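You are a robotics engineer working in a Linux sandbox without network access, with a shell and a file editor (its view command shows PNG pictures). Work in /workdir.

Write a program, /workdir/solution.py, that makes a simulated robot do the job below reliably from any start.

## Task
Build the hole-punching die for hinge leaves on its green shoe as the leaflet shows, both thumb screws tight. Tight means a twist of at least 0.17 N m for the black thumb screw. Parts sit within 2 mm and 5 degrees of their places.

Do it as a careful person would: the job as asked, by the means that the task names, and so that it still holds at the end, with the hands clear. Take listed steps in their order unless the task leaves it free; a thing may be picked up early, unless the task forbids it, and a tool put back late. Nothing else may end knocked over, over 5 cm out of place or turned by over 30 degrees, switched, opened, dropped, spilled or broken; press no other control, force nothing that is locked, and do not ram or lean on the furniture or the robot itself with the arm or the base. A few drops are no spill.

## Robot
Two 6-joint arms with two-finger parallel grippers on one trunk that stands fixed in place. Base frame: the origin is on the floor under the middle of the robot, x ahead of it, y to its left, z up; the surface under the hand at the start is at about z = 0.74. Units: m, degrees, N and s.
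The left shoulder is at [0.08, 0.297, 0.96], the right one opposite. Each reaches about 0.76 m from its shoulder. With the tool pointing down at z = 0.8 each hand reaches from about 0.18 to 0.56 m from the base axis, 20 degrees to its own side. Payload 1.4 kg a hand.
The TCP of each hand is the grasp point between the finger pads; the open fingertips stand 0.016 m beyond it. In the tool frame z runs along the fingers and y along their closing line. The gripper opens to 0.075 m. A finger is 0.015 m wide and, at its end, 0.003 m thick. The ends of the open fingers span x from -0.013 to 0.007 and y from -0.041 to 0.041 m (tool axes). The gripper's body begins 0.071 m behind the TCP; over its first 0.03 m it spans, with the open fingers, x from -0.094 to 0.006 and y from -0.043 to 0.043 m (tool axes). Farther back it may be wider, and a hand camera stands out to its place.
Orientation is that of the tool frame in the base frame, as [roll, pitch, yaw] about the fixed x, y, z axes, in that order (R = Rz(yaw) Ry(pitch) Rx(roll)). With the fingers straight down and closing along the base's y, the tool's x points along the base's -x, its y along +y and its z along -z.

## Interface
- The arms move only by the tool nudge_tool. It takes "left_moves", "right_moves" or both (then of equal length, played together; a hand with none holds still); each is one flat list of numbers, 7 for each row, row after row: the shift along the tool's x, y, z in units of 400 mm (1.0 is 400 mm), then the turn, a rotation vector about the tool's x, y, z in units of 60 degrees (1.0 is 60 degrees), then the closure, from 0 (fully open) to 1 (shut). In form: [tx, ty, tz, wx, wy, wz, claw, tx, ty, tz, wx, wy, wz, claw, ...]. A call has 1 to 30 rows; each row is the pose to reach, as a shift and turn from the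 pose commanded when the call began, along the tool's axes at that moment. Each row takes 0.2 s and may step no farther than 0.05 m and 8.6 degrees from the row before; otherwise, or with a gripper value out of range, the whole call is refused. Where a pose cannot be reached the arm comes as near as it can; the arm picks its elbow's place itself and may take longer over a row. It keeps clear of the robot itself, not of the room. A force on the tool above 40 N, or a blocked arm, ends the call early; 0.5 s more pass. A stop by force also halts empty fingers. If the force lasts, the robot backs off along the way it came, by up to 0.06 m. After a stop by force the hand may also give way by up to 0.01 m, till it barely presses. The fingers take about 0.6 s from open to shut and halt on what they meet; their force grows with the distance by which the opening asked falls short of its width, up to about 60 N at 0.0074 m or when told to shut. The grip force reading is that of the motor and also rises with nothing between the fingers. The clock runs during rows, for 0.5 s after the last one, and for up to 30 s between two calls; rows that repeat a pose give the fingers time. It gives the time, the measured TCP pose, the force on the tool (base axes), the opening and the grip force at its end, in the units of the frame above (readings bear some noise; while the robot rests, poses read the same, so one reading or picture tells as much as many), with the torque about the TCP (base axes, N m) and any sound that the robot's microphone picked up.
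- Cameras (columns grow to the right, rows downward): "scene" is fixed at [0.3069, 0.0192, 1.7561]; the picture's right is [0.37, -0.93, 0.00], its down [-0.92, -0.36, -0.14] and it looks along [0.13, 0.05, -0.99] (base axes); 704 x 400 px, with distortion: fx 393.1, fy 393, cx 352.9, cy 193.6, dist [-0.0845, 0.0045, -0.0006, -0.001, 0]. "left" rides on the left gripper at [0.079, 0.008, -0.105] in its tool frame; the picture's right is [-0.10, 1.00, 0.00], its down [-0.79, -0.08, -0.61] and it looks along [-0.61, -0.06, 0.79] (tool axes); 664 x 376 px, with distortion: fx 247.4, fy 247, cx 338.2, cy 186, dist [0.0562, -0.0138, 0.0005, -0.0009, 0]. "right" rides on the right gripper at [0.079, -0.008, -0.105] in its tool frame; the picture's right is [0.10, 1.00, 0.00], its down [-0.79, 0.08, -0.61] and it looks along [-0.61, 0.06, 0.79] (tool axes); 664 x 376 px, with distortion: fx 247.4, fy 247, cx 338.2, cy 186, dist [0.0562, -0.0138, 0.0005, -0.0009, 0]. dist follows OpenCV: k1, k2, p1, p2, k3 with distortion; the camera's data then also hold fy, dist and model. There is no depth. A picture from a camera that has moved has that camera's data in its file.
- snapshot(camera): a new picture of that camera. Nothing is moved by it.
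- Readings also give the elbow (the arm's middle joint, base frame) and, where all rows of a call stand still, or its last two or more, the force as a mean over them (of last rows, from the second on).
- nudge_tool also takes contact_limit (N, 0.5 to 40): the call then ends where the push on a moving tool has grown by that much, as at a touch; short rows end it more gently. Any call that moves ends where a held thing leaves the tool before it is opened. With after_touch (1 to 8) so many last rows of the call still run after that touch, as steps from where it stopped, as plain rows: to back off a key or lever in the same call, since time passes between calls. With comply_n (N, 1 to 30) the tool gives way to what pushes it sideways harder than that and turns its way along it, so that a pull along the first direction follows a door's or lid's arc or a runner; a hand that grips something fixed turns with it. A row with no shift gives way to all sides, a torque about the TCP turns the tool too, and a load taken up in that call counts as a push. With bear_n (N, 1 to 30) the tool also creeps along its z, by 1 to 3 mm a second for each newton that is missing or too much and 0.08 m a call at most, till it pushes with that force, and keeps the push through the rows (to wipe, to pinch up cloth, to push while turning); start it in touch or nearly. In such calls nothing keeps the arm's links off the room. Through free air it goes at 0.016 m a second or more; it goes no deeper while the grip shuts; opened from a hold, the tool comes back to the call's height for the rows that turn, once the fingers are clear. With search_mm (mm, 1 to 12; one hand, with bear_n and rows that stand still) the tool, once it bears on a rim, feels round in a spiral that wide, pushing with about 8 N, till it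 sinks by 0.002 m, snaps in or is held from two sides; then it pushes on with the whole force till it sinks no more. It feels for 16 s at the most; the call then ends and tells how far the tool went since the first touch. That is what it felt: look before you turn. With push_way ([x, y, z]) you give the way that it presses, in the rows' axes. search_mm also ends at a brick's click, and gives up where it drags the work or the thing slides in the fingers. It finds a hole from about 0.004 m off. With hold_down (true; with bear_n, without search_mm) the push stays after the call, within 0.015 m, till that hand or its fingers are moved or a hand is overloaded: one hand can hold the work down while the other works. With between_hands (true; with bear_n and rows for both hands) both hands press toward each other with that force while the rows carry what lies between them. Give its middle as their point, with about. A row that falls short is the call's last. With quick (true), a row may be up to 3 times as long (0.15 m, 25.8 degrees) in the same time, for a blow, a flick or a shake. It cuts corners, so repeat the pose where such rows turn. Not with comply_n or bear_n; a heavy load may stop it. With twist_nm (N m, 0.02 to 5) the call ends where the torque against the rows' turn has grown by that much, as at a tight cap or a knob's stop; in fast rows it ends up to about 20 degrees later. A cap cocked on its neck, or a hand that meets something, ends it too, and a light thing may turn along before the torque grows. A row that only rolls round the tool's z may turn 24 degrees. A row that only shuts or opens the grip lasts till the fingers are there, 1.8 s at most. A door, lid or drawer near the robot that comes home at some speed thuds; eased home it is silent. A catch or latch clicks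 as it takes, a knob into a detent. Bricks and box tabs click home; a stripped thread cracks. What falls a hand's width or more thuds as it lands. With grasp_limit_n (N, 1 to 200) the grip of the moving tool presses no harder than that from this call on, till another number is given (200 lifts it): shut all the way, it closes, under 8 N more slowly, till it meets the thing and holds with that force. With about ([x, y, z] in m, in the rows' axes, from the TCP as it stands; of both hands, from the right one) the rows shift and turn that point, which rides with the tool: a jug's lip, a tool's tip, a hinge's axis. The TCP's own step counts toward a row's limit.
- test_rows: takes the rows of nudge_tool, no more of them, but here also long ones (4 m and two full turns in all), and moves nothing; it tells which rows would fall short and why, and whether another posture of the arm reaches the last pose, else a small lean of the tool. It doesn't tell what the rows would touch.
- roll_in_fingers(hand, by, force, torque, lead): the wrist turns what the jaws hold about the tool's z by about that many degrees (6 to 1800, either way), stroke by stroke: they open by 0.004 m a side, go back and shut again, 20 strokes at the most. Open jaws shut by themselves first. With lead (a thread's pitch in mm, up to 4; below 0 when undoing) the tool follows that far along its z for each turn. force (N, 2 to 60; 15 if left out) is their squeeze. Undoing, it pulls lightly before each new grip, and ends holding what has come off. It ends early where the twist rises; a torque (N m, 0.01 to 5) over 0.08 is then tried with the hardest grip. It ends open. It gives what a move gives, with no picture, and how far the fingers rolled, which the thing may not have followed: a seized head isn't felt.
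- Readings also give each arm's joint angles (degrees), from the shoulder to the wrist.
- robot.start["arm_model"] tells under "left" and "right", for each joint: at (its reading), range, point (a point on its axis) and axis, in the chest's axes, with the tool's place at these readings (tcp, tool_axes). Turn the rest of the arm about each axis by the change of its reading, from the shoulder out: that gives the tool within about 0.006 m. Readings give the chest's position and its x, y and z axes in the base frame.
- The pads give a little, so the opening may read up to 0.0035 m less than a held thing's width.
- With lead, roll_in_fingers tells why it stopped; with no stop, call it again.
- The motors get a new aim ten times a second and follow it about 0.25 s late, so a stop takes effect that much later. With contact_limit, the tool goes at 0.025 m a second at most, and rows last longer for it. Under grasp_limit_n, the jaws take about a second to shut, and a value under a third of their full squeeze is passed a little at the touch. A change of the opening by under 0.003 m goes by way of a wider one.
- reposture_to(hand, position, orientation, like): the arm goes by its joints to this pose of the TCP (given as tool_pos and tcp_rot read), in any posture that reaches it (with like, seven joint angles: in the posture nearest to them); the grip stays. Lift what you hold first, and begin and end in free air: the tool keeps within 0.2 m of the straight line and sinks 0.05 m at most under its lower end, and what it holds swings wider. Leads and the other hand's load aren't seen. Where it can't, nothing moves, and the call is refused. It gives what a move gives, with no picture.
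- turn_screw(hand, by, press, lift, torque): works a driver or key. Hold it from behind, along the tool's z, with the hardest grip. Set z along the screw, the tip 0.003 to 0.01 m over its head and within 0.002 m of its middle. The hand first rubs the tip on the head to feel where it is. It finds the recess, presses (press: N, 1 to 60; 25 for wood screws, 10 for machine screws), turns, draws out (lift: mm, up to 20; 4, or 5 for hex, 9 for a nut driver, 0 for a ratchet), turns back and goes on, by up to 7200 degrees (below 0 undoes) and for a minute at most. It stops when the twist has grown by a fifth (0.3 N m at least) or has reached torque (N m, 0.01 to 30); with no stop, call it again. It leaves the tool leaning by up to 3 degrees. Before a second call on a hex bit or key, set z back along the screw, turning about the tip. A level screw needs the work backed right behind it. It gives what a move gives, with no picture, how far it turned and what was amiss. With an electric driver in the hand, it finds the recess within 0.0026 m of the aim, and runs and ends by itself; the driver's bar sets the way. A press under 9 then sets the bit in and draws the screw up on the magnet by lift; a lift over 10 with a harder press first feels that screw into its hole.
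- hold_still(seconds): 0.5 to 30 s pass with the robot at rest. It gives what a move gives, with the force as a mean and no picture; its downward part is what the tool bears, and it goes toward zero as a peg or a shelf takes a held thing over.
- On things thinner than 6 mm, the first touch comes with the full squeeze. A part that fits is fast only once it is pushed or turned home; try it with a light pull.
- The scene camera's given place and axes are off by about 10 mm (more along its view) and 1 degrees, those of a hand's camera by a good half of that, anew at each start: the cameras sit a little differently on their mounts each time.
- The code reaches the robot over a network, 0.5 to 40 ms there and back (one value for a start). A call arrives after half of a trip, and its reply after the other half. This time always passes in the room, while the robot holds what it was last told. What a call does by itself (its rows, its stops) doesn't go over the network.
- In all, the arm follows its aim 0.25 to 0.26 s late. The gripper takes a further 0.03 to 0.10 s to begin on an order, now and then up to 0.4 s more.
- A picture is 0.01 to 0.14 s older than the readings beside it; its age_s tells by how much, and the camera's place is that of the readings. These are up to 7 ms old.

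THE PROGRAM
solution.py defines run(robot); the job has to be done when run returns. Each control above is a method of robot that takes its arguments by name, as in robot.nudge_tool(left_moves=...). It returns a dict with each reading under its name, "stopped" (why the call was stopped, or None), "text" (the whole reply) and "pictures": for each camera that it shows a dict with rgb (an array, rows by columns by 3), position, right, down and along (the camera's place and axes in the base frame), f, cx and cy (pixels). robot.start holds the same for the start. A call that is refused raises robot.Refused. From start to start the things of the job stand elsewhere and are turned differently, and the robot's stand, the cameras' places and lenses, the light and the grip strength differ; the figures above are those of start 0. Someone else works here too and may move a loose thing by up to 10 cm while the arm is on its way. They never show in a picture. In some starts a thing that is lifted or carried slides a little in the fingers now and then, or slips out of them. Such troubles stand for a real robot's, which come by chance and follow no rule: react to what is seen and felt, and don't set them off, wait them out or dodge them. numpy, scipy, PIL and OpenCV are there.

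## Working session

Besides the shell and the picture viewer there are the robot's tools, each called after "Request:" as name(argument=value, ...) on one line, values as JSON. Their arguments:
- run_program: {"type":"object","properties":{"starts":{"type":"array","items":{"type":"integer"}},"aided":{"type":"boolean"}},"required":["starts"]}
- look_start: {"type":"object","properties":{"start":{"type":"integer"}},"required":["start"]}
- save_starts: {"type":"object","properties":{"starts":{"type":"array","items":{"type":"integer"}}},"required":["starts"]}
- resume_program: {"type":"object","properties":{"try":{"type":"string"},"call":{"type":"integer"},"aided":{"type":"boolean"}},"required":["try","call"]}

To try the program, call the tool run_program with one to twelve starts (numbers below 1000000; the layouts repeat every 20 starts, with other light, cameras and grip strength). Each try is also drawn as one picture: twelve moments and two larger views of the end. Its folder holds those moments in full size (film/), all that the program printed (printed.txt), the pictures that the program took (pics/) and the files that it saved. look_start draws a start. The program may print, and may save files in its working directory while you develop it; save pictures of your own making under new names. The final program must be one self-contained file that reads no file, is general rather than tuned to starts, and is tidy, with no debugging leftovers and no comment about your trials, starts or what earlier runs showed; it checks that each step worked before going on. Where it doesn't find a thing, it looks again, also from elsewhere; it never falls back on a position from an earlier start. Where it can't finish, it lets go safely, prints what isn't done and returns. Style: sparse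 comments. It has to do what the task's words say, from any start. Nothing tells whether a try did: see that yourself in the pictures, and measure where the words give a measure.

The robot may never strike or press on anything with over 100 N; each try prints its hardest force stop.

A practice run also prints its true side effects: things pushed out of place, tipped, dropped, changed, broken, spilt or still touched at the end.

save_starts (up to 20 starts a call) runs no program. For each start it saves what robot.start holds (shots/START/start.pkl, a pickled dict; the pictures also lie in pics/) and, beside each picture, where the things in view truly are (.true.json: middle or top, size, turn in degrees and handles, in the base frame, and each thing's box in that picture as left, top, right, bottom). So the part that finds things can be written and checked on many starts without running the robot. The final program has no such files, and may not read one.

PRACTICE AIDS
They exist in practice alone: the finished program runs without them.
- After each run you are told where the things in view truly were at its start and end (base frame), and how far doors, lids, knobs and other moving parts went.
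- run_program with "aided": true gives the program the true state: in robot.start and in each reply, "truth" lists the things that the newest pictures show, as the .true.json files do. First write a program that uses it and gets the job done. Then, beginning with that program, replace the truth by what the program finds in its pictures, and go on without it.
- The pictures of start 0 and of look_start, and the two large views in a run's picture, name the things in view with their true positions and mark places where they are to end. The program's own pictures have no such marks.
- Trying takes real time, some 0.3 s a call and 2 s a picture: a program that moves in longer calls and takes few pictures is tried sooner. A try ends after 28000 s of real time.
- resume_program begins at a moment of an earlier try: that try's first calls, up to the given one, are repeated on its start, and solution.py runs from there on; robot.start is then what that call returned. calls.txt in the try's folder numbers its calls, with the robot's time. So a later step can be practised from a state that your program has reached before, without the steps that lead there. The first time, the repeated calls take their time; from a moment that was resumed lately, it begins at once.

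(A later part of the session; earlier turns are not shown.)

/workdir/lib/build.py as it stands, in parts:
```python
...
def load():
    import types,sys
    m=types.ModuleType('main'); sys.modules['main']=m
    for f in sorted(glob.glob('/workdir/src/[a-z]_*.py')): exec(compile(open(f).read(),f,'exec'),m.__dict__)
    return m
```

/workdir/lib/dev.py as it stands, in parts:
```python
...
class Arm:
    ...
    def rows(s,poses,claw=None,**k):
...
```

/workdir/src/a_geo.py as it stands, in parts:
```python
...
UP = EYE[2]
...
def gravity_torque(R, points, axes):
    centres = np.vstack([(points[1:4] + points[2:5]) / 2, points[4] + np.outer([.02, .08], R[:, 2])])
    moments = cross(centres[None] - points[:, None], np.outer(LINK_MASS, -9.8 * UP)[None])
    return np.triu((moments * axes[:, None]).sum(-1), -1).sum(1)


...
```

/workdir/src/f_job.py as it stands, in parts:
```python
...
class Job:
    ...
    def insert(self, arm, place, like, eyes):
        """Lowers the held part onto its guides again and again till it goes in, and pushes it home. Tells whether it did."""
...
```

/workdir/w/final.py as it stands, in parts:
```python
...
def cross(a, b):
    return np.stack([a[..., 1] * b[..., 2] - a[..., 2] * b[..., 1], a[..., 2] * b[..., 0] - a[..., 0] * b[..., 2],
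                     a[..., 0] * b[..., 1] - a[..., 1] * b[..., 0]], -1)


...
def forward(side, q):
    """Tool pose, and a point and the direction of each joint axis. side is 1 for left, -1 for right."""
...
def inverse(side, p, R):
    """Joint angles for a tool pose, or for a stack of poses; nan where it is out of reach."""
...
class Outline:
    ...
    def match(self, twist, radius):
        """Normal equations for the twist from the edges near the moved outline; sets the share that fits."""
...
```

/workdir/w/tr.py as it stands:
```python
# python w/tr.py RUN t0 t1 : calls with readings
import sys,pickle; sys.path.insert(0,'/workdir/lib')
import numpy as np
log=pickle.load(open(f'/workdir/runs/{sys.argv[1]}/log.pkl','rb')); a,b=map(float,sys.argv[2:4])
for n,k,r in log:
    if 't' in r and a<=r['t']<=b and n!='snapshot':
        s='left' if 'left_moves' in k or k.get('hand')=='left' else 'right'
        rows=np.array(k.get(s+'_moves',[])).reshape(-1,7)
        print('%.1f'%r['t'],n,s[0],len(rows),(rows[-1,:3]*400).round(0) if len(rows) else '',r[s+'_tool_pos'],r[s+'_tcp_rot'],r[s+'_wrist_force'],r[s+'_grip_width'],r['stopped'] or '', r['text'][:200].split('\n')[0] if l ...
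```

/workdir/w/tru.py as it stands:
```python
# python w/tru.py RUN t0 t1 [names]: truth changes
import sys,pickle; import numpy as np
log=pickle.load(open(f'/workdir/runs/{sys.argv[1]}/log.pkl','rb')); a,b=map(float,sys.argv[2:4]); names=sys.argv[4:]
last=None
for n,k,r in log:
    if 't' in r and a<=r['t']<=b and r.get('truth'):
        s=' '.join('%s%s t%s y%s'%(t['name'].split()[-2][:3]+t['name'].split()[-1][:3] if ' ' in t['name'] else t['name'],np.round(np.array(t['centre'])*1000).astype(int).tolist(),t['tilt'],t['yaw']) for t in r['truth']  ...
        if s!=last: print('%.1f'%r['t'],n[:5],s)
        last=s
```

```bash
cd /workdir; cat > w/bias.py <<'E'
# estimated against true offset of a held plate from the shoe / its guides
import sys,glob,pickle; sys.path.insert(0,'/workdir/lib')
import numpy as np
np.set_printoptions(precision=1,suppress=True,sign=' ',floatmode='fixed')
H={'pillar':.092,'dowel':.036}; TH={'die plate':.01,'punch plate':.01,'top plate':.015}
for f in sorted(sum([glob.glob('runs/%s*/log.pkl'%a) for a in sys.argv[1].split(',')],[])):
    log=pickle.load(open(f,'rb')); first=log[0][2]['truth']
    pil=min([t['centre'] for t in first if t['name']=='guide pillar'],key=lambda c:c[1]); sh=np.array([pil[0]-.03,pil[1]-.295,.762])
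    truth=None; t=0; seen={}; last=None
    for n,k,r in log:
        if r.get('truth'): truth=r['truth']
        t=r.get('t',t)
        if n=='note' and 'view' in k:
            B=k['view']['bodies']; shoe=[b for b in B if b[0]=='shoe'][0]
            for kind,p,R in B:
                if kind in TH and kind in sys.argv[2] and np.linalg.norm((p-shoe[1])[:2])<.015:
                    g='dowel' if kind=='die plate' else 'pillar'; top=shoe[1][2]-.017+H[g]
                    if p[2]<top-.004 or (kind in seen and len(sys.argv)<4) or last==t: continue
                    seen[kind]=1; last=t
                    G=sorted([b[1]+b[2][:,2]*H[g] for b in B if b[0]==g and abs(b[1][1]-shoe[1][1])<.08 and abs(b[1][0]-shoe[1][0])<.01],key=lambda x:x[1])
                    T=[x for x in truth if kind in x['name']]; TG=sorted([x for x in truth if g in x['name']],key=lambda x:x['centre'][1])
                    if not T or len(G)!=2: continue
                    mid=p+R[:,2]*TH[kind]/2; tr=np.array(T[0]['centre'])-sh; tr0=tr*1000
                    e_sh=(mid-shoe[1])@shoe[2]*1000; e_g=(mid-np.mean(G,0))@shoe[2]*1000
                    yaw=(np.degrees(np.arctan2((shoe[2].T@R)[1,0],(shoe[2].T@R)[0,0]))+90)%180-90
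                    tops=[((x-shoe[1])@shoe[2]*1000)[:2]-[0,s*(72 if g=='pillar' else 46)] for x,s in zip(G,(-1,1))]
                    print(f.split('/')[1][:3],f.split('/')[1][9:].ljust(3),kind[:3],'%4.0f'%t,'true',tr0[:2],'err vs shoe',e_sh[:2]-tr0[:2],'err vs tops',e_g[:2]-tr0[:2],'z %.1f'%(e_sh[2]-tr0[2]),'est tops',*tops,'true tilt',[x['tilt'] for x in TG],'yaw %.1f/%d'%(yaw,(T[0]['yaw'])%180-90),'tilt %.1f/%d'%(np.degrees(np.arccos(R[2,2])),T[0]['tilt']))
E
python w/bias.py 031,032 "punch plate"
```

```text
031 80  pun  580 true [-4.0 -6.0] err vs shoe [ 0.1 -0.4] err vs tops [-0.8  0.3] z -0.1 est tops [ 0.9 -0.9] [ 1.0 -0.5] true tilt [0, 0] yaw -0.0/0 tilt 2.4/2
031 82  pun  617 true [-4.0 -1.0] err vs shoe [-0.2 -0.5] err vs tops [-1.0 -0.4] z -0.1 est tops [ 0.7 -0.1] [ 0.9  0.0] true tilt [0, 0] yaw 0.5/1 tilt 1.4/1
031 83  pun  659 true [-4.0  2.0] err vs shoe [ 0.6 -0.6] err vs tops [-0.1 -0.7] z 0.5 est tops [ 0.4 -0.2] [ 0.8  0.4] true tilt [0, 0] yaw -0.5/0 tilt 0.4/0
031 84  pun  777 true [-6.0 -4.0] err vs shoe [ 0.6 -0.4] err vs tops [-0.0 -0.4] z 0.8 est tops [ 0.4 -0.3] [ 0.7  0.3] true tilt [0, 0] yaw -0.0/0 tilt 3.3/3
031 86  pun  802 true [-3.0  3.0] err vs shoe [ 0.5 -0.4] err vs tops [-0.0 -0.1] z 0.2 est tops [ 0.6 -0.6] [ 0.4 -0.2] true tilt [0, 0] yaw 0.4/0 tilt 0.5/1
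031 87  pun  662 true [-5.0 -1.0] err vs shoe [ 0.3 -0.4] err vs tops [-0.1 -1.0] z -0.0 est tops [ 0.1  0.1] [ 0.6  1.2] true tilt [0, 1] yaw 0.1/0 tilt 1.4/2
031 89  pun  633 true [-5.0 -5.0] err vs shoe [ 1.0 -0.2] err vs tops [ 0.1 -0.3] z -0.2 est tops [ 0.8 -0.4] [ 0.9  0.5] true tilt [0, 0] yaw 0.3/0 tilt 1.8/2
031 92  pun  603 true [-3.0  4.0] err vs shoe [ 0.5 -0.9] err vs tops [-0.0 -0.6] z 0.1 est tops [ 0.4 -0.5] [ 0.5 -0.0] true tilt [1, 0] yaw 0.3/0 tilt 0.5/1
031 94  pun  588 true [-5.0 -9.0] err vs shoe [-0.2  0.6] err vs tops [-0.3  0.4] z 0.2 est tops [ 0.2 -0.3] [-0.0  0.6] true tilt [0, 0] yaw -0.0/0 tilt 3.0/3
031 95  pun  597 true [-4.0 -0.0] err vs shoe [ 0.2 -0.1] err vs tops [-0.2  0.1] z -0.0 est tops [ 0.8 -0.1] [ 0.2 -0.2] true tilt [0, 0] yaw 0.3/0 tilt 0.5/0
031 96  pun  582 true [-4.0  5.0] err vs shoe [ 0.5  0.1] err vs tops [ 1.6 -0.2] z 0.4 est tops [-0.5 -0.7] [-1.5  1.3] true tilt [1, 2] yaw 0.7/1 tilt 0.4/0
032 100 pun  578 true [-6.0 -6.0] err vs shoe [ 0.8 -0.3] err vs tops [-1.5  0.6] z -0.2 est tops [ 1.6 -1.3] [ 2.9 -0.4] true tilt [0, 0] yaw 0.7/1 tilt 2.1/2
032 101 pun  691 true [-6.0 -5.0] err vs shoe [ 1.0 -0.4] err vs tops [-0.3  0.5] z -0.1 est tops [ 1.9 -0.9] [ 0.6 -0.9] true tilt [0, 0] yaw 0.5/1 tilt 2.9/3
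032 102 pun  548 true [-5.0 -2.0] err vs shoe [ 0.4 -0.0] err vs tops [-0.3 -0.0] z -0.1 est tops [ 0.7 -0.0] [ 0.7  0.0] true tilt [0, 0] yaw 0.2/0 tilt 2.3/2
032 104 pun  615 true [-5.0 -4.0] err vs shoe [ 0.7 -0.5] err vs tops [-0.1 -0.6] z 0.7 est tops [ 0.7 -0.1] [ 0.7  0.3] true tilt [0, 0] yaw 0.3/0 tilt 2.6/3
032 105 pun  551 true [-1.0 -0.0] err vs shoe [ 0.3 -0.0] err vs tops [ 0.1  0.5] z -0.0 est tops [-0.0 -0.7] [ 0.5 -0.3] true tilt [0, 0] yaw 0.2/0 tilt 0.6/1
032 107 pun  522 true [-6.0 -2.0] err vs shoe [ 0.5 -0.5] err vs tops [-0.7 -0.9] z 0.9 est tops [ 0.8 -0.4] [ 1.6  1.3] true tilt [0, 1] yaw 0.4/0 tilt 1.8/2
032 108 pun  555 true [-4.0 -1.0] err vs shoe [-0.3 -0.2] err vs tops [-0.7 -0.2] z 0.5 est tops [ 0.3 -0.1] [ 0.5 -0.0] true tilt [0, 0] yaw -0.3/0 tilt 0.9/1
032 110 pun  629 true [-3.0 -2.0] err vs shoe [ 0.2 -0.6] err vs tops [ 0.6 -0.5] z 0.6 est tops [ 0.6 -0.2] [-1.4  0.0] true tilt [0, 0] yaw 0.3/0 tilt 1.3/1
032 111 pun  555 true [-2.0  3.0] err vs shoe [-0.2  0.0] err vs tops [-0.5  0.3] z 0.9 est tops [ 0.3 -0.4] [ 0.3 -0.1] true tilt [0, 0] yaw 0.1/0 tilt 0.9/1
032 113 pun  540 true [-4.0 -1.0] err vs shoe [ 0.1 -0.1] err vs tops [ 0.2 -0.7] z 0.2 est tops [ 0.4  0.0] [-0.6  1.2] true tilt [0, 0] yaw 0.3/0 tilt 0.8/1
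032 117 pun  599 true [-8.0 -4.0] err vs shoe [ 0.8  0.1] err vs tops [ 1.1 -0.6] z 0.4 est tops [ 0.4 -0.2] [-1.1  1.5] true tilt [0, 2] yaw 0.7/1 tilt 3.1/3
032 119 pun  977 true [-6.0 -5.0] err vs shoe [ 0.6 -0.7] err vs tops [-0.0 -0.5] z 0.1 est tops [ 0.9 -0.6] [ 0.3  0.2] true tilt [0, 0] yaw 0.8/1 tilt 2.8/3
```

```bash
cd /workdir; sed -n 1,135p src/a_geo.py; sed -n '/^class Plate/,/^SHAPES/p' src/a_geo.py
```

```text
"""Builds the hole-punching die: dowels, die plate, bushes, pillars, springs, punch plate, punches, top plate, screws.

One Kalman filter holds the errors of both arms and the poses of all things. It is fed by fitting the things'
edges to the pictures of the hand cameras. Lengths are in m, joint angles in degrees.
"""
import cv2
import numpy as np
from scipy.spatial import ConvexHull
from scipy.spatial.transform import Rotation

MM = 1e-3
DEG = np.pi / 180
EYE = np.eye(3)
UP = EYE[2]
TABLE = 0.74
norm = np.linalg.norm


# ---------------------------------------------------------------- geometry

def skew(v):
    return np.array([[0, -v[2], v[1]], [v[2], 0, -v[0]], [-v[1], v[0], 0]])


def cross(a, b):
    return np.stack([a[..., 1] * b[..., 2] - a[..., 2] * b[..., 1], a[..., 2] * b[..., 0] - a[..., 0] * b[..., 2],
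                     a[..., 0] * b[..., 1] - a[..., 1] * b[..., 0]], -1)


def unit(v):
    return v / (norm(v, axis=-1, keepdims=True) + 1e-12)


def rot(v):
    return cv2.Rodrigues(np.asarray(v, float))[0]


def apply(R, v):
    return (R @ np.asarray(v)[..., None])[..., 0]


def rotvec(R):
    return Rotation.from_matrix(R).as_rotvec()


def turned(axis, degrees):
    """Turns about the x, y or z axis (0, 1, 2) by one angle or by a stack of them."""
    a = np.asarray(degrees)[..., None, None] * DEG
    K = skew(EYE[axis])
    return EYE + np.sin(a) * K + (1 - np.cos(a)) * (K @ K)


def yawed(degrees):
    return turned(2, degrees)


def bearing(v):
    return np.arctan2(v[..., 1], v[..., 0]) / DEG


def lean(v):
    """The angle between a direction and straight up."""
    return np.arccos(np.clip(v[..., 2], -1, 1)) / DEG


def wrap(angle, period=360):
    return (angle + period / 2) % period - period / 2


def swing(a, b):
    """The shortest rotation vector that turns direction a into b."""
    axis = cross(a, b)
    return unit(axis) * np.arctan2(norm(axis), a @ b)


def lever(r):
    """Carries a twist (shift, turn) over to the point that lies r farther on."""
    A = np.eye(6)
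    A[:3, 3:] = -skew(r)
    return A


def twice(R):
    return np.kron(np.eye(2), R)


def tool_axes(heading, tilt):
    """Fingers down, then swung by tilt toward heading; they close on a level line."""
    return yawed(heading) @ turned(1, -tilt) @ np.diag([-1., 1, -1])


# ---------------------------------------------------------------- kinematics

JOINT_LOW = np.array([-148, -88, 24, -88, 2, -118.])
JOINT_HIGH = np.array([173, 118, 175, 85, 178, 118.])
LINK_MASS = np.array([1.47, .98, .47, .4, .7])


def forward(side, q):
    """Tool pose, and a point and the direction of each joint axis. side is 1 for left, -1 for right."""
    points = np.array([[.06, 0, .96], [.08, 0, .96], [.08, 0, 1.224], [.02, 0, 1.469], [.02, 0, 1.543],
                       [.02, 0, 1.543], [.064, -.1663 * side, 1.543]]) + [0, .3 * side, 0]
    axes = np.array([[0, 0, -side], [0, 1, 0], [0, 1, 0], [0, 1, 0], [-side, 0, 0], [0, 1, 0.]])
    R, p = EYE, np.zeros(3)
    for i in range(6):
        r = rot(axes[i] * q[i] * DEG)
        points[i], axes[i], p, R = R @ points[i] + p, R @ axes[i], p + R @ (points[i] - r @ points[i]), R @ r
    return R @ points[6] + p, R @ np.array([[1, 0, 0], [0, 0, -side], [0, side, 0]]), points[:6], axes


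def inverse(side, p, R):
    """Joint angles for a tool pose, or for a stack of poses; nan where it is out of reach."""
    x, z = R[..., 0], R[..., 2]
    wrist = p - .044 * x - .1663 * z - [.06, .3 * side, .96]
    a = np.arctan2(wrist[..., 1], wrist[..., 0])
    out = np.stack([np.cos(a), np.sin(a), 0 * a], -1)
    pitch = np.arctan2((z * out).sum(-1), z[..., 2]) % (2 * np.pi)
    r = (wrist * out).sum(-1) - .02 - .074 * np.sin(pitch)
    h = wrist[..., 2] - .074 * np.cos(pitch)
    upper, fore = .264, np.hypot(.06, .245)
    c = (r * r + h * h - upper ** 2 - fore ** 2) / (2 * upper * fore)
    bend = np.where(abs(c) <= 1, np.arccos(np.clip(c, -1, 1)), np.nan)
    q2 = np.arctan2(r, h) - np.arctan2(fore * np.sin(bend), upper + fore * np.cos(bend))
    q3 = bend + np.arctan2(.06, .245)
    q5 = np.arccos(np.clip(-side * cross(out, z)[..., 2], -1, 1))
    x0 = np.cos(pitch)[..., None] * out - np.sin(pitch)[..., None] * UP
    q6 = np.arctan2((cross(x0, x) * z).sum(-1), (x0 * x).sum(-1))
    return np.stack([-side * a, q2, q3, pitch - q2 - q3, q5, -side * q6], -1) / DEG


def joint_room(q):
    """Degrees left to the nearest joint limit."""
    return np.nan_to_num(np.minimum(q - JOINT_LOW, JOINT_HIGH - q).min(-1), nan=-99)


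class Plate(Shape):
    def __init__(self, width, length, height, holes, mass):
        hx, hy = width / 2, length / 2
        edges = [rectangle(hx, hy, height, 4), rectangle(hx, hy, 0, 6)]
        edges += [segment(c, c + UP * height, 4) for c in corners((-hx, hx), (-hy, hy), (0,))]
        rims = [(0, y, height, r) for at, r in holes for y in {at, -at}]
        super().__init__([block(hx, hy, 0, height)], edges, rims, mass)
        self.width, self.length = width * MM, length * MM


class Turned(Shape):
    """A part that is round about its z, from pieces (r0, z0, r1, z1) and the heights of its crisp rims."""
    round = True

    def __init__(self, pieces, crisp, mass, bore=0):
        profile = np.array([(0, pieces[0][1])] + [p for piece in pieces for p in (piece[:2], piece[2:])] + [(0, pieces[-1][3])])
        profile = profile[np.r_[True, norm(np.diff(profile, axis=0), axis=1) > 0]]
        faces = unit(np.diff(profile, axis=0))[:, ::-1] * [1, -1]
        rims, sides = [], []
        for (r, z), before, after in zip(profile[1:-1], faces[:-1], faces[1:]):
            if before[0] * after[1] - before[1] * after[0] > 0:
                rims.append(circle(0, 0, z, r, int(8 + 2.5 * r)))
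                sides += [np.r_[before, after, z in crisp]] * len(rims[-1])
        groups = np.split(np.array(pieces), [i + 1 for i in range(len(pieces) - 1) if pieces[i + 1][0] > pieces[i][2]])
        solids = [Solid(np.vstack([circle(0, 0, z, r, 12)[:, :3] for r, z in group.reshape(-1, 2)])) for group in groups]
        super().__init__(solids, rims, [(0, 0, pieces[-1][3], bore)] if bore else (), mass)
        self.sides = np.array(sides + [(0, 1, 0, 1, 1)] * (len(self.lines) - len(sides)))
        self.flanks = np.vstack([segment((r0, 0, z0), (r1, 0, z1), 1.8) for r0, z0, r1, z1 in pieces]) * MM
        self.pieces = np.array(pieces) * MM
        self.radius = self.pieces[:, ::2].max()
        self.width = 2 * self.radius
        self.shaft = self.pieces[self.pieces[:, 1] < .015, ::2].max()
        self.even = self.shaft == self.radius
        self.girth = np.r_[self.pieces.reshape(-1, 2), self.flanks[::4, [0, 2]]] - [0, self.height / 2]
        self.sketches = np.array([self.outline_from(level) for level in np.arange(-82.5, 90, 15)], np.float32)

    def outline_from(self, elevation, count=28):
        eye = self.centre + .25 * np.array([np.cos(elevation * DEG), 0, np.sin(elevation * DEG)])
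        lines = self.edges(eye)[0]
        lines = lines[~np.any([solid.hides(eye, lines[:, :3], -.2 * MM) for solid in self.solids], 0)]
        length = norm(cross(lines[:, 3:], unit(eye - self.centre)), axis=1)
        chosen = np.searchsorted(length.cumsum(), (np.arange(count) + .5) * length.sum() / count)
        return np.c_[lines[chosen, :3], lines[chosen, 3:] * (length.sum() / count / length[chosen])[:, None]]

    def sketch(self, eyes):
        level = (np.arcsin(unit(eyes - self.centre)[:, 2]) / DEG + 90) // 15
        return self.sketches[level.astype(int)], True, np.arctan2(eyes[:, 1], eyes[:, 0])

    def quarters(self, points, steps, eye):
        """The two flanks, the top and the foot."""
        aside, level = cross(unit(eye * [1, 1, 0]), unit(points * [1, 1, 0]))[:, 2], points[:, 2] / self.height
        rim = (1 - 1.3 * aside ** 2).clip(0) * (abs(steps[:, 2]) < 1e-5)
        return np.array([aside.clip(0) ** 2, aside.clip(None, 0) ** 2, rim * (level > .9), rim * (level < .1)])

    def laid(self, relief, middles, headings):
        """The poses in which it lies on what is under it, with its middle over these points."""
        r, s = self.girth.T
        h = relief.height(middles[:, None] + s[:, None] * yawed(headings)[:, None, :, 0]) + r
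        slopes = (h[:, None, s > 0] - h[:, s < 0, None]) / (s[s > 0] - s[s < 0, None])
        levels = (h[:, s < 0, None] - slopes * s[s < 0, None]).reshape(len(h), -1)
        slope = slopes.reshape(len(h), -1)[np.arange(len(h)), levels.argmax(1)]
        R = yawed(headings) @ turned(1, 90 - np.arctan(slope) / DEG)
        return np.c_[middles[:, :2], levels.max(1)] - R @ self.centre, R

    def edges(self, eye):
        sight = eye - self.lines[:, :3]
        sight = np.c_[(sight[:, :2] * unit(self.lines[:, :2])).sum(1), sight[:, 2]]
        first, second = ((sight * self.sides[:, k:k + 2]).sum(1) > 0 for k in (0, 2))
        shown = (first != second) | first & (self.sides[:, 4] > 0)
        lines = [self.lines[shown]]
        r, _, z, dr, _, dz = self.flanks.T
        opening = np.arccos(np.clip((r + dr / dz * (eye[2] - z)) / norm(eye[:2]), -1, 1))
        for sign in (1, -1):
            a = np.arctan2(eye[1], eye[0]) + sign * opening
            c, s = np.cos(a), np.sin(a)
            lines.append(np.c_[r * c, r * s, z, dr * c, dr * s, dz][abs(np.sin(opening)) > .3])
        lines = np.vstack(lines)
        return lines, np.r_[self.is_hole[shown], np.zeros(len(lines) - shown.sum(), bool)]


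SHOE_TOP = 0.762
FIXTURES = {'shoe': SHOE_TOP, 'rack': .763, 'tray': .758, 'leaflet': TABLE}
RACK_HOLES = [(0, -25, 4.6), (0, 25, 4.6), (0, 75, 4.6), (-52, -5, 4.6), (-52, 60, 4.6),
              (50, -80, 5), (50, -35, 5), (50, 15, 7), (50, 75, 7)]
SHAPES = {
```

```bash
cd /workdir; cat > lib/cmds.py <<'E'
from dbg import *
def calls(run):
    """per arm call: dict(t, side, rows(joint cmds), q, width, truth)"""
    log=pickle.load(open(f'/workdir/runs/{run}/log.pkl','rb')); C={'left':None,'right':None}; out=[]; Q={}
    for n,k,r in log:
        if 't' not in r: continue
        for s,sd in (('left',1),('right',-1)):
            q=np.delete(r[s+'_joint angles'],2)
            if n=='reposture_to' and k['hand']==s:
                C[s]=(np.array(k['position']),Rotation.from_euler('xyz',k['orientation'],degrees=True).as_matrix())
            elif n=='nudge_tool' and s+'_moves' in k and C[s] is not None:
                p,R=C[s]; m=np.array(k[s+'_moves']).reshape(-1,7)
                P=p+(m[:,:3]*.4)@R.T; RR=np.array([R@rot(w*60*DEG) for w in m[:,3:6]])
                C[s]=(P[-1],RR[-1]) if not(r['stopped'] or 'out of reach' in r['text']) else None
                if C[s] is not None: out.append(dict(t=r['t'],side=sd,rows=inverse(sd,P,RR),q=q,q0=Q[s],width=r[s+'_grip_width'],truth=r.get('truth'),force=np.array(r.get(s+'_mean force',r[s+'_wrist_force'])),claw=m[-1,6]))
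            Q[s]=q
    return out
E
python - <<'E'
import sys; sys.path.insert(0,'/workdir/lib')
from cmds import *
np.set_printoptions(precision=2,suppress=True,sign=' ',floatmode='fixed')
for run,a,b in (('032_start100',565,604),('032_start105',540,556)):
  print(run)
  for c in calls(run):
    if a<c['t']<b and c['side']==-1:
        r=c['rows']; p,R,pts,ax=forward(-1,c['q']); tq=(cross(p-pts,-9.8*UP)*ax).sum(1)
        print('%.1f'%c['t'],len(r),'q',c['q'],'last-q',r[-1]-c['q'],'prev-q',r[max(-2,-len(r))]-c['q'],'Nm/kg',tq, 'step', r[-1]-r[max(-10,-len(r))],c['force'])
E
```

```text
032_start100
566.2 2 q [  0.30  45.10  90.70  43.60  59.10 -91.30] last-q [-0.03 -0.27 -0.09  0.34 -0.09 -0.27] prev-q [-0.03 -0.27 -0.09  0.34 -0.09 -0.27] Nm/kg [ 0.00  3.96  2.13  0.03  0.47  0.01] step [ 0.00  0.00  0.00  0.00  0.00  0.00] [-0.55  0.10  0.06]
568.2 7 q [  0.30  42.10  89.00  49.90  59.10 -91.30] last-q [-0.01 -2.03 -0.69 -0.20 -0.66  0.02] prev-q [-0.01 -3.22 -1.40  0.71 -1.39  0.02] Nm/kg [ 0.00  3.90  2.16 -0.03  0.47 -0.00] step [ 0.01 -1.83 -1.00  3.73  0.72  0.01] [ 1.70  0.20 -5.90]
572.9 20 q [ 32.00  56.40  45.00  60.70  65.20 -52.40] last-q [-0.27 -1.12 -1.52 -1.43 -1.22 -0.05] prev-q [ 0.04 -2.66 -0.75 -2.31 -0.50  0.62] Nm/kg [ 0.00  5.10  2.94  0.47  0.36 -0.00] step [ 15.70  12.72 -22.74  -2.54   1.98  19.08] [ 3.20  2.00 -4.00]
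580.9 13 q [ 31.50  56.70  50.50  53.10  63.50 -51.10] last-q [ 0.53  0.24  0.56 -2.32  1.02  0.46] prev-q [ 0.53  0.24  0.56 -2.32  1.02  0.46] Nm/kg [ 0.00  5.16  3.00  0.53  0.40 -0.00] step [ 1.51  5.05  2.00 -5.05  4.73  3.12] [ 3.78  1.16  3.24]
583.8 12 q [ 31.80  57.10  49.90  53.30  64.00 -51.40] last-q [ 0.23  0.21  0.49 -2.18  0.53  0.67] prev-q [ 0.23  0.21  0.49 -2.18  0.53  0.67] Nm/kg [ 0.00  5.18  3.00  0.53  0.39  0.00] step [ 1.51  5.06  2.00 -5.04  4.73  3.12] [-1.23 -1.42 -1.47]
586.9 13 q [ 31.60  57.10  49.80  53.60  63.90 -51.30] last-q [ 0.39  0.33  0.38 -2.42  0.66  0.65] prev-q [ 0.39  0.33  0.38 -2.42  0.66  0.65] Nm/kg [ 0.00  5.17  2.99  0.53  0.39  0.00] step [ 1.51  5.06  2.00 -5.04  4.73  3.12] [-0.78 -0.91 -0.96]
589.9 12 q [ 31.60  57.10  49.90  53.50  64.10 -51.20] last-q [ 0.39  0.60 -0.23 -2.10  0.48  0.59] prev-q [ 0.39  0.60 -0.23 -2.10  0.48  0.59] Nm/kg [ 0.00  5.17  2.99  0.53  0.39  0.00] step [ 1.51  5.06  2.00 -5.03  4.74  3.12] [-5.14 -2.93 -0.77]
592.8 12 q [ 31.60  57.30  49.30  53.80  64.10 -51.20] last-q [ 0.42  0.68 -0.16 -2.16  0.48  0.59] prev-q [ 0.42  0.68 -0.16 -2.16  0.48  0.59] Nm/kg [ 0.00  5.18  3.00  0.53  0.39  0.00] step [ 1.51  5.06  2.00 -5.02  4.74  3.12] [-0.58 -0.30  0.01]
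594.3 5 q [ 31.60  57.40  49.40  53.80  64.20 -51.00] last-q [ 0.42  1.53  0.28 -1.39  0.94  0.39] prev-q [ 0.42  1.53  0.28 -1.39  0.94  0.39] Nm/kg [ 0.00  5.17  2.99  0.52  0.38 -0.00] step [-0.00  0.61  0.36  0.50  0.37  0.00] [-3.90 -2.59  1.94]
598.0 16 q [ 31.40  57.00  49.90  54.40  64.20 -51.10] last-q [ 0.20  0.61 -0.04 -0.18  0.36  0.13] prev-q [ 0.20  0.61 -0.04 -0.18  0.36  0.13] Nm/kg [ 0.00  5.13  2.96  0.49  0.39 -0.00] step [ 0.62  0.17  0.40  3.05 -1.50  0.67] [-2.80 -1.53 -0.14]
599.1 3 q [ 31.20  56.90  49.90  54.50  64.10 -51.10] last-q [ 0.15 -1.24 -0.36 -0.77 -0.46  0.06] prev-q [ 0.15 -1.24 -0.36 -0.77 -0.46  0.06] Nm/kg [ 0.00  5.13  2.96  0.49  0.39 -0.00] step [-0.13 -0.97 -0.16 -0.25 -0.46 -0.04] [-2.70 -1.00 -2.30]
602.4 13 q [ 31.80  57.80  48.30  54.50  64.40 -51.00] last-q [ 0.37  0.61 -0.04 -2.15  0.37  0.46] prev-q [ 0.37  0.61 -0.04 -2.15  0.37  0.46] Nm/kg [ 0.00  5.18  2.99  0.52  0.38  0.00] step [ 1.51  5.07  2.00 -5.00  4.74  3.12] [ 1.02 -0.53 -0.15]
032_start105
544.2 21 q [ 38.00  41.40  72.40  67.90  90.60 -50.10] last-q [ 0.11 -1.23 -1.46  1.19  0.32  0.18] prev-q [ 0.48  0.13 -0.51  0.32  1.10 -0.47] Nm/kg [ 0.00  3.80  2.09 -0.35 -0.35 -0.01] step [  4.62  -0.23   0.30  -1.53  -0.67 -12.05] [-0.90 -0.80 -4.30]
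553.8 13 q [ 37.40  43.90  75.30  63.10  89.20 -50.40] last-q [ 0.67 -0.20  0.25  0.11  1.94  0.96] prev-q [ 0.67 -0.20  0.25  0.11  1.94  0.96] Nm/kg [ 0.00  3.81  2.01 -0.37 -0.31 -0.02] step [ 1.65  4.68  3.84 -5.23  4.15  3.07] [ 0.60 -0.20 -3.70]
555.4 5 q [ 37.70  43.90  76.80  61.30  89.30 -50.10] last-q [ 0.37  0.49 -0.88  1.37  1.39  0.63] prev-q [ 0.37  0.49 -0.88  1.37  1.39  0.63] Nm/kg [ 0.00  3.80  2.01 -0.36 -0.31 -0.01] step [-0.00  0.45  0.24 -0.35 -0.29 -0.02] [ 0.57 -0.15 -3.43]
```

```bash
cd /workdir; cat > w/mass.py <<'E'
import sys,re,glob; sys.path.insert(0,'/workdir/lib')
from cmds import *
np.set_printoptions(precision=2,suppress=True,sign=' ',floatmode='fixed')
D=[]
for f in sorted(glob.glob('runs/03[12]*/out.txt')):
    run=f.split('/')[1]; takes=[(int(m[1]),m[2]) for l in open(f) if (m:=re.match(r'\s*(\d+) TAKE (\w+ plate|\w+)',l))]
    for c in calls(run):
        r=c['rows']
        if len(r)<7 or abs(r[-2]-r[-4]).max()>1e-3 or abs(r[-1]-r[-2]).max()<.2: continue
        kind=[k for t,k in takes if t<=c['t']]; kind=kind[-1] if kind and c['claw']==1 else 'none'
        step=r[-2]-r[max(-len(r),-7)]; way=np.sign(r[-2]-r[-1]); ok=(abs(step)>1)&(np.sign(step)==way)
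        p,R,pts,ax=forward(c['side'],c['q']); tq=(cross(p+.01*R[:,2]-pts,-9.8*UP)*ax).sum(1)
        D.append((run,c['side'],kind,way,ok,tq,gravity_torque(R,pts,ax),r[-2]-c['q'],c['q']))
pickle.dump(D,open('w/mass.pkl','wb'))
K=['die plate','punch plate','top plate','pillar']
for j in range(6):
    S=[d for d in D if d[4][j]]
    X=np.array([[d[3][j],d[3][j]*abs(d[6][j]),1,d[6][j]]+[-d[5][j]*(d[2]==k)/STIFFNESS[j] for k in K]+[d[3][j]*('plate' in d[2]),d[3][j]*abs(d[5][j])*('plate' in d[2])] for d in S]); y=np.array([d[7][j] for d in S])
    w=np.linalg.lstsq(X,y,rcond=1e-4)[0]; e=y-X@w; pl=np.array(['plate' in d[2] for d in S])
    print(j+1,len(S),pl.sum(),w,'sd',e[~pl].std().round(2),e[pl].std().round(2))
E
python w/mass.py; grep -n "def gravity_torque" -A10 src/a_geo.py
```

```text
1 2219 130 [ 0.37 -0.00 -0.05  0.00  0.00  0.00  0.00  0.00 -0.12  0.00] sd 0.21 0.19
2 3696 158 [ 0.39  0.10 -0.00 -0.02  0.45  0.27  0.24  0.07 -0.89  0.27] sd 0.31 0.59
3 3296 164 [ 0.42  0.09 -0.20  0.00  0.29  0.08  0.33  0.12  0.66 -0.31] sd 0.46 0.57
4 3910 173 [ 0.75  0.38 -0.03  0.03  0.30  0.07  0.23  0.09 -0.04 -0.01] sd 0.37 0.62
5 2434 77 [ 0.76  0.25  0.01 -0.30  0.06  0.31  0.46 -0.98 -0.09 -1.22] sd 0.16 0.38
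6 2655 138 [ 0.74 -0.00 -0.03  0.00 -0.25  0.37  0.24  3.57 -0.06 -1.57] sd 0.25 0.18
141:def gravity_torque(R, points, axes):
142-    centres = np.vstack([(points[1:4] + points[2:5]) / 2, points[4] + np.outer([.02, .08], R[:, 2])])
143-    moments = cross(centres[None] - points[:, None], np.outer(LINK_MASS, -9.8 * UP)[None])
144-    return np.triu((moments * axes[:, None]).sum(-1), -1).sum(1)
145-
146-
147-# ---------------------------------------------------------------- shapes
148-
149-def segment(a, b, step):
150-    a, b = np.array(a, float), np.array(b, float)
151-    n = max(1, round(norm(b - a) / step))
```

```bash
cd /workdir; python w/bias.py 031,032 "die plate" | cut -c1-175; python w/bias.py 031,032 "top plate" | cut -c1-175; python w/tr.py 032_start100 664 676
```

```text
031 80  die  192 true [ 0.0  2.0] err vs shoe [ 0.7  0.5] err vs tops [ 0.2  0.9] z -0.3 est tops [ 0.6 -0.8] [ 0.3  0.0] true tilt [0, 0] yaw 0.7/1 tilt 0.7/1
031 82  die  207 true [-2.0  5.0] err vs shoe [ 0.3 -0.1] err vs tops [ 0.0  0.1] z -0.4 est tops [ 0.1 -0.3] [ 0.5 -0.1] true tilt [0, 0] yaw 0.4/0 tilt 0.3/1
031 83  die  237 true [ 2.0 -0.0] err vs shoe [ 0.0  0.2] err vs tops [-0.2  0.3] z -0.4 est tops [ 0.2 -0.2] [ 0.2  0.0] true tilt [0, 0] yaw 0.4/0 tilt 0.4/1
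031 84  die  334 true [ 2.0  4.0] err vs shoe [-0.2 -0.5] err vs tops [-0.4 -0.0] z -0.2 est tops [-0.1 -0.1] [ 0.3 -0.8] true tilt [0, 0] yaw 0.3/0 tilt 0.7/1
031 86  die  415 true [ 0.0  1.0] err vs shoe [-0.4 -0.7] err vs tops [-0.3 -0.2] z -0.3 est tops [-0.3 -0.5] [ 0.0 -0.4] true tilt [0, 0] yaw 0.1/0 tilt 0.9/1
031 87  die  202 true [-1.0  3.0] err vs shoe [ 0.1 -0.2] err vs tops [-0.2 -0.1] z 0.2 est tops [-0.1 -0.3] [ 0.6 -0.1] true tilt [0, 0] yaw -0.4/0 tilt 0.1/0
031 89  die  254 true [ 0.0  4.0] err vs shoe [ 0.9 -0.7] err vs tops [ 0.5 -0.5] z 0.6 est tops [ 0.5 -0.6] [ 0.3  0.0] true tilt [0, 0] yaw 0.3/0 tilt 0.5/1
031 92  die  198 true [ 2.0  3.0] err vs shoe [-0.4 -0.3] err vs tops [-0.5 -0.1] z 0.2 est tops [ 0.1 -0.2] [ 0.1 -0.2] true tilt [0, 0] yaw 0.8/1 tilt 0.9/1
031 94  die  203 true [-5.0  2.0] err vs shoe [ 1.1  0.5] err vs tops [ 0.9  0.2] z -0.1 est tops [ 0.1  0.2] [ 0.2  0.2] true tilt [0, 0] yaw 0.1/0 tilt 0.0/0
031 95  die  208 true [-1.0  1.0] err vs shoe [ 0.2 -0.3] err vs tops [-0.2  0.0] z 0.1 est tops [ 0.6 -0.6] [ 0.4 -0.1] true tilt [0, 0] yaw 0.3/0 tilt 0.6/0
031 96  die  219 true [ 1.0  4.0] err vs shoe [ 0.4 -0.1] err vs tops [-0.2  0.3] z 0.5 est tops [ 0.4 -0.5] [ 0.8 -0.2] true tilt [0, 0] yaw 0.2/0 tilt 0.4/0
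032 100 die  172 true [-4.0  2.0] err vs shoe [ 0.4  0.5] err vs tops [ 0.2  0.6] z -0.5 est tops [ 0.1 -0.5] [ 0.4  0.2] true tilt [0, 0] yaw 0.1/0 tilt 0.8/1
032 101 die  212 true [-6.0  4.0] err vs shoe [ 0.9 -0.3] err vs tops [ 0.6 -0.4] z -0.3 est tops [ 0.5 -0.1] [ 0.2  0.4] true tilt [0, 0] yaw 0.3/0 tilt 0.2/0
032 102 die  185 true [-1.0  5.0] err vs shoe [ 0.0 -0.2] err vs tops [-0.2 -0.2] z 0.0 est tops [-0.1  0.0] [ 0.7 -0.0] true tilt [0, 0] yaw -0.0/0 tilt 0.3/1
032 104 die  259 true [-2.0  4.0] err vs shoe [ 0.6 -0.1] err vs tops [ 0.4 -0.1] z 0.4 est tops [-0.4  0.6] [ 0.8 -0.5] true tilt [0, 0] yaw -0.1/0 tilt 0.3/1
032 105 die  183 true [ 2.0  2.0] err vs shoe [-0.0 -0.6] err vs tops [-0.2 -0.2] z 0.4 est tops [ 0.6 -0.9] [-0.1  0.1] true tilt [0, 0] yaw 0.7/1 tilt 0.3/1
032 107 die  174 true [ 0.0  3.0] err vs shoe [ 0.6 -1.0] err vs tops [ 0.3 -0.8] z -0.1 est tops [ 0.2 -0.4] [ 0.4 -0.1] true tilt [0, 0] yaw -0.1/0 tilt 0.4/1
032 108 die  206 true [ 2.0  3.0] err vs shoe [-0.1 -1.2] err vs tops [-0.2 -1.3] z 0.6 est tops [-0.1  0.0] [ 0.2  0.2] true tilt [0, 0] yaw 0.1/0 tilt 0.4/1
032 110 die  213 true [ 1.0 -0.0] err vs shoe [ 0.5 -0.1] err vs tops [ 0.4 -0.1] z 0.5 est tops [-0.4 -0.1] [ 0.6 -0.1] true tilt [0, 0] yaw -0.4/0 tilt 0.2/1
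032 111 die  180 true [ 2.0  2.0] err vs shoe [ 0.1  0.0] err vs tops [-0.3  0.1] z 0.5 est tops [ 0.2 -0.0] [ 0.5 -0.1] true tilt [0, 0] yaw 0.5/1 tilt 0.8/1
032 113 die  170 true [-1.0  5.0] err vs shoe [-0.2 -0.2] err vs tops [-0.2 -0.1] z -0.2 est tops [-0.0 -0.2] [ 0.0 -0.0] true tilt [0, 0] yaw -0.1/0 tilt 0.7/1
032 117 die  238 true [-2.0  4.0] err vs shoe [ 0.9 -0.3] err vs tops [ 0.5 -0.5] z 0.1 est tops [ 0.1  0.0] [ 0.6  0.4] true tilt [0, 0] yaw -0.1/0 tilt 0.4/1
032 119 die  401 true [-3.0  2.0] err vs shoe [ 0.7  0.3] err vs tops [ 0.4  0.2] z -0.2 est tops [ 0.4 -0.1] [ 0.2  0.4] true tilt [0, 0] yaw 0.3/0 tilt 0.3/0
031 80  top  827 true [ 0.0  4.0] err vs shoe [ 1.3 -0.6] err vs tops [ 1.8 -2.3] z 0.8 est tops [-0.7  1.3] [-0.3  2.0] true tilt [1, 2] yaw -0.3/0 tilt 0.9/1
031 82  top  816 true [-2.0  5.0] err vs shoe [-0.4 -1.3] err vs tops [-0.3  0.1] z -0.2 est tops [-0.4 -1.6] [ 0.4 -1.2] true tilt [1, 1] yaw 0.2/0 tilt 0.7/1
031 83  top  853 true [-2.0 -1.0] err vs shoe [ 0.3 -0.7] err vs tops [ 1.2  1.0] z 0.4 est tops [-1.2 -1.9] [-0.6 -1.6] true tilt [1, 1] yaw -0.1/0 tilt 0.6/0
031 84  top  982 true [ 1.0  2.0] err vs shoe [ 0.1 -0.0] err vs tops [ 0.4  0.9] z 0.4 est tops [-0.3 -0.7] [-0.2 -1.3] true tilt [0, 2] yaw 0.1/0 tilt 0.4/0
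031 86  top  980 true [-1.0  3.0] err vs shoe [ 1.0 -0.9] err vs tops [ 1.3 -0.7] z 0.7 est tops [-0.5 -0.3] [-0.1 -0.3] true tilt [0, 1] yaw 0.4/0 tilt 0.6/0
031 87  top  931 true [-1.0 -0.0] err vs shoe [ 0.9 -0.5] err vs tops [ 0.4 -0.2] z 1.1 est tops [ 0.7 -0.4] [ 0.2 -0.2] true tilt [1, 0] yaw 0.2/0 tilt 1.3/2
031 89  top  900 true [ 0.0  2.0] err vs shoe [ 0.9 -0.3] err vs tops [ 0.0 -0.4] z 0.7 est tops [ 0.9  0.2] [ 0.7  0.1] true tilt [0, 0] yaw 0.4/0 tilt 0.3/0
031 92  top  794 true [-2.0  2.0] err vs shoe [ 0.1 -1.1] err vs tops [ 0.6  0.3] z -0.1 est tops [-1.2 -1.4] [ 0.2 -1.5] true tilt [1, 1] yaw -0.0/0 tilt 0.6/1
031 94  top  781 true [ 0.0  1.0] err vs shoe [ 0.5  0.6] err vs tops [ 0.0  2.3] z 0.7 est tops [-0.1 -1.7] [ 1.0 -1.7] true tilt [1, 1] yaw -0.1/0 tilt 0.8/0
031 95  top  841 true [ 0.0  1.0] err vs shoe [ 0.4  0.2] err vs tops [ 1.8  0.2] z 0.4 est tops [-1.1 -0.2] [-1.7  0.3] true tilt [1, 2] yaw 0.2/0 tilt 0.7/1
031 96  top  820 true [ 0.0  4.0] err vs shoe [ 0.7 -0.1] err vs tops [ 1.2  1.3] z -0.1 est tops [ 0.3 -1.7] [-1.2 -1.1] true tilt [1, 1] yaw 1.1/1 tilt 0.5/1
032 102 top  822 true [-2.0  4.0] err vs shoe [ 1.6 -0.6] err vs tops [ 1.3 -1.0] z -0.0 est tops [-0.1  0.1] [ 0.7  0.6] true tilt [1, 0] yaw 0.1/0 tilt 0.7/0
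032 104 top  942 true [ 0.0  3.0] err vs shoe [ 0.4 -0.7] err vs tops [-0.1 -0.6] z 0.5 est tops [ 2.1 -0.1] [-1.0 -0.0] true tilt [1, 1] yaw 1.4/1 tilt 0.4/1
032 105 top  726 true [-3.0  2.0] err vs shoe [ 0.7 -0.8] err vs tops [ 1.9 -0.8] z -0.1 est tops [-1.7 -0.1] [-0.8  0.1] true tilt [1, 1] yaw -0.3/0 tilt 0.3/1
032 107 top  822 true [-3.0  1.0] err vs shoe [ 0.8 -0.0] err vs tops [ 1.0 -2.3] z 0.4 est tops [-0.4  5.5] [-0.1 -1.0] true tilt [1, 1] yaw -0.1/0 tilt 0.6/2
032 108 top  752 true [-2.0  2.0] err vs shoe [ 0.6 -0.5] err vs tops [ 1.4 -0.2] z 1.0 est tops [-0.8 -0.6] [-0.8  0.0] true tilt [1, 1] yaw 0.4/0 tilt 0.2/0
032 110 top  954 true [ 1.0  2.0] err vs shoe [ 0.8 -0.5] err vs tops [-0.1 -1.7] z 0.6 est tops [ 0.7  1.1] [ 1.0  1.3] true tilt [1, 1] yaw -0.1/0 tilt 0.3/1
032 111 top  720 true [ 1.0  2.0] err vs shoe [ 0.6 -0.9] err vs tops [ 1.5 -0.2] z 0.7 est tops [-1.0 -0.8] [-0.8 -0.6] true tilt [1, 1] yaw -0.1/0 tilt 0.4/1
032 113 top  719 true [ 1.0  2.0] err vs shoe [-0.1 -0.8] err vs tops [-0.0 -0.5] z 0.9 est tops [ 0.1 -0.3] [-0.1 -0.4] true tilt [0, 0] yaw 0.4/0 tilt 0.3/1
032 117 top  812 true [ 1.0  1.0] err vs shoe [-0.0  0.3] err vs tops [ 0.5  1.8] z -0.1 est tops [ 1.0 -1.4] [-1.9 -1.5] true tilt [1, 1] yaw 1.4/1 tilt 0.6/1
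664.4 nudge_tool r 16 [ 2.  3. -4.] [0.501, 0.0241, 0.8477] [179.4, 30.7, -92.2] [-3.4, -2.5, -0.5] 0.0417  
668.2 nudge_tool r 16 [6. 3. 3.] [0.5006, 0.023, 0.8457] [179.1, 30.7, -92.5] [0.7, 0.5, 0.6] 0.0417  
669.5 nudge_tool r 3 [-19.  -8. -16.] [0.5013, 0.0234, 0.8469] [179.2, 30.8, -92.4] [2.6, 1.0, -2.4] 0.0417  
671.3 nudge_tool r 6 [-9. -3. -6.] [0.4998, 0.0245, 0.8396] [179.7, 22.6, -91.9] [0.2, 0.6, -5.4] 0.0417  
674.6 nudge_tool r 14 [ 9.  4. 16.] [0.5016, 0.0231, 0.8558] [-179.0, 23.7, -92.7] [-1.6, -2.5, 2.3] 0.0417  
```

```bash
cd /workdir; awk '$1>=1005 && $1<=1300' runs/032_start104/out.txt | cut -c1-170 | grep -v "lower"; python w/tru.py 032_start104 1020 1300 screw | cut -c1-160 | head -70
```

```text
1018    look [0.71] screw [0.469 0.032 0.741] lean 0.6
1025    look [0.73] screw [0.469 0.033 0.741] lean 0.6
1026    grip 23.70
1028    look [0.74] foot [ 7.9  0.2 39.2] axis [29.1  0.1] sd [0.4 0.1 0.5]
1028  PUT cost 0.69 True foot [ 7.9  0.2 39.2] axis [29.1  0.1] sd [0.4 0.1 0.5]
1032 TROUBLE  stopped in row 12 (right hand): the held thing left the tool; the commanded pose is now the measured one
1032 TROUBLE  the screw is not where it should be
1059 DROPPED IN? screw [ 0.561 -0.051  0.814] lean 0.8 0.21
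1059 SEEK [screw] [ 0.563 -0.055  0.750] 4
1098   tried screw [ 0.459  0.088  0.759] 179.58 0.54 True
1098  found screw [0.459 0.087 0.779] lean 179.6 0.59
1098 TAKE screw [0.43  0.29  0.741] lean 0.7 arm 0 cost 5.29 1.23 tilt 38.12
1104    look [0.66] screw [0.43  0.291 0.741] lean 0.7
1107    look [0.64] screw [0.43  0.29  0.741] lean 0.8
1109    grip 23.40
1112 TROUBLE  stopped in row 8 (left hand): the held thing left the tool; the commanded pose is now the measured one
1112 TROUBLE  the screw is not where it should be
1112 SEEK [screw] [ 0.428  0.290  0.750] 4
1139   tried screw [ 0.425  0.290  0.761] 0.40 0.74 True
1139  found screw [0.425 0.289 0.741] lean 0.5 0.74
1139 TAKE screw [0.425 0.289 0.74 ] lean 0.0 arm 0 cost 6.14 1.16 tilt 37.49
1144    look [0.68] screw [0.427 0.29  0.741] lean 0.2
1148    look [0.74] screw [0.427 0.29  0.741] lean 0.4
1149    grip 24.10
1151    look [0.65] foot [11.9 -0.5 37.4] axis [35.7 -0.7] sd [0.4 0.2 0.6]
1151  PUT cost 1.75 True foot [11.9 -0.5 37.4] axis [35.7 -0.7] sd [0.4 0.2 0.6]
1162    look [0.63 0.44] foot [13.1 -0.5 36.3] axis [36.6 -0.8] sd [0.3 0.1 0.4]
1166    landed [-1.8  0.9 -0.0] 0.39 aim [ 0.0  0.0  0.0] trim [-1.7 -1.2  0.0]
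1169    landed [-1.5  0.9 -0.0] 0.38 aim [ 0.0  0.0  0.0] trim [-0.9 -1.6  0.0]
1170    pressed [-1.5  0.8 -0.0] 0.22 [-1.1  1.3  5.8]
1171    look [0.64 0.79] foot [13.4 -0.5 36.2] axis [36.9 -0.8] sd [0.3 0.1 0.3]
1171    seen [ 0.6  2.1 -0.0] 0.00 cocked 0.00
1174    landed [-0.8 -0.2 -0.0] 3.31 aim [-0.0 -0.1 -0.0] trim [-0.4 -1.9  0.0]
1176    pressed [-1.1  0.4 -0.0] 14.43 [-0.6  0.3  3.2]
1178    pushed [-0.4  1.0  1.0] [ 2.9 -2.1  8.3]
1180    look [0.67 -1.00] foot [12.8 -0.5 36.6] axis [36.4 -0.8] sd [0.5 0.2 0.5]
1180    seen [ 1.0 -0.5 -0.0] 15.00 cocked 0.00
1183    look [0.77 0.64] screw [ 0.56  -0.051  0.818] lean 0.6
1183    left at [-0.9 -0.4  0.1] 0.59
1210    review screw [0.459 0.087 0.778] lean 176.3 0.42
1210 TROUBLE  it cannot be reached
1240    review screw [0.458 0.086 0.779] lean 179.9 0.68
1240 TROUBLE  it cannot be reached
1240 TAKE screw [0.458 0.086 0.779] lean 180.0 arm 0 cost 252.43 1.84 tilt 45.00
1248    look [0.64] screw [0.458 0.086 0.779] lean 180.0
1252    look [0.56] screw [0.458 0.086 0.779] lean 179.9
1253    grip 23.60
1255    look [0.55] foot [-17.6  -0.1  -9.3] axis [-136.2 -180. ] sd [0.3 0.2 0.4]
1255  PUT cost 1000.00 True foot [-17.6  -0.1  -9.3] axis [-136.2 -180. ] sd [0.3 0.2 0.4]
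1258    look [0.55] foot [-18.   -0.1  -8.8] axis [-136.   179.9] sd [0.3 0.2 0.4]
1258 TROUBLE  there is no place for the screw as it is held
1258  PUT cost 1008.00 True foot [-18.   -0.1  -8.8] axis [-136.   179.9] sd [0.3 0.2 0.4]
1273 SEEK [screw] [ 0.266  0.299  0.750] 4
1292 SEEK [screw] [ 0.270  0.210  0.740] 2
1021.9 nudge thuscr[410, 304, 759] t0 y178.0
1041.0 nudge thuscr[410, 304, 759] t0 y178.0 thuscr[447, 104, 759] t180 y-126.0
1052.5 nudge thuscr[410, 304, 759] t0 y178.0
1109.0 nudge thuscr[410, 304, 760] t0 y179.0
1111.9 nudge thuscr[407, 303, 759] t0 y172.0
1128.8 nudge thuscr[407, 303, 759] t0 y172.0 thuscr[447, 104, 759] t180 y-126.0
1149.2 nudge thuscr[407, 304, 760] t1 y172.0 thuscr[447, 104, 759] t180 y-126.0
1151.3 nudge thuscr[406, 303, 812] t2 y172.0 thuscr[447, 104, 759] t180 y-126.0
1156.9 nudge thuscr[551, -30, 889] t1 y134.0 thuscr[447, 104, 759] t180 y-126.0
1162.2 nudge thuscr[551, -29, 888] t1 y134.0 thuscr[447, 104, 759] t180 y-126.0
1165.7 nudge thuscr[553, -27, 853] t1 y134.0
1168.6 nudge thuscr[553, -27, 853] t1 y135.0
1170.1 nudge thuscr[554, -28, 852] t1 y135.0
1174.3 nudge thuscr[553, -29, 850] t1 y134.0
1175.8 nudge thuscr[553, -29, 837] t0 y135.0
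1176.9 nudge thuscr[553, -29, 837] t0 y134.0
1192.7 nudge thuscr[553, -29, 837] t0 y134.0 thuscr[447, 104, 759] t180 y-126.0
1251.5 nudge thuscr[553, -29, 837] t0 y134.0
1280.8 nudge thuscr[553, -29, 837] t0 y134.0 thuscr[933, 345, 9] t72 y-78.0
```

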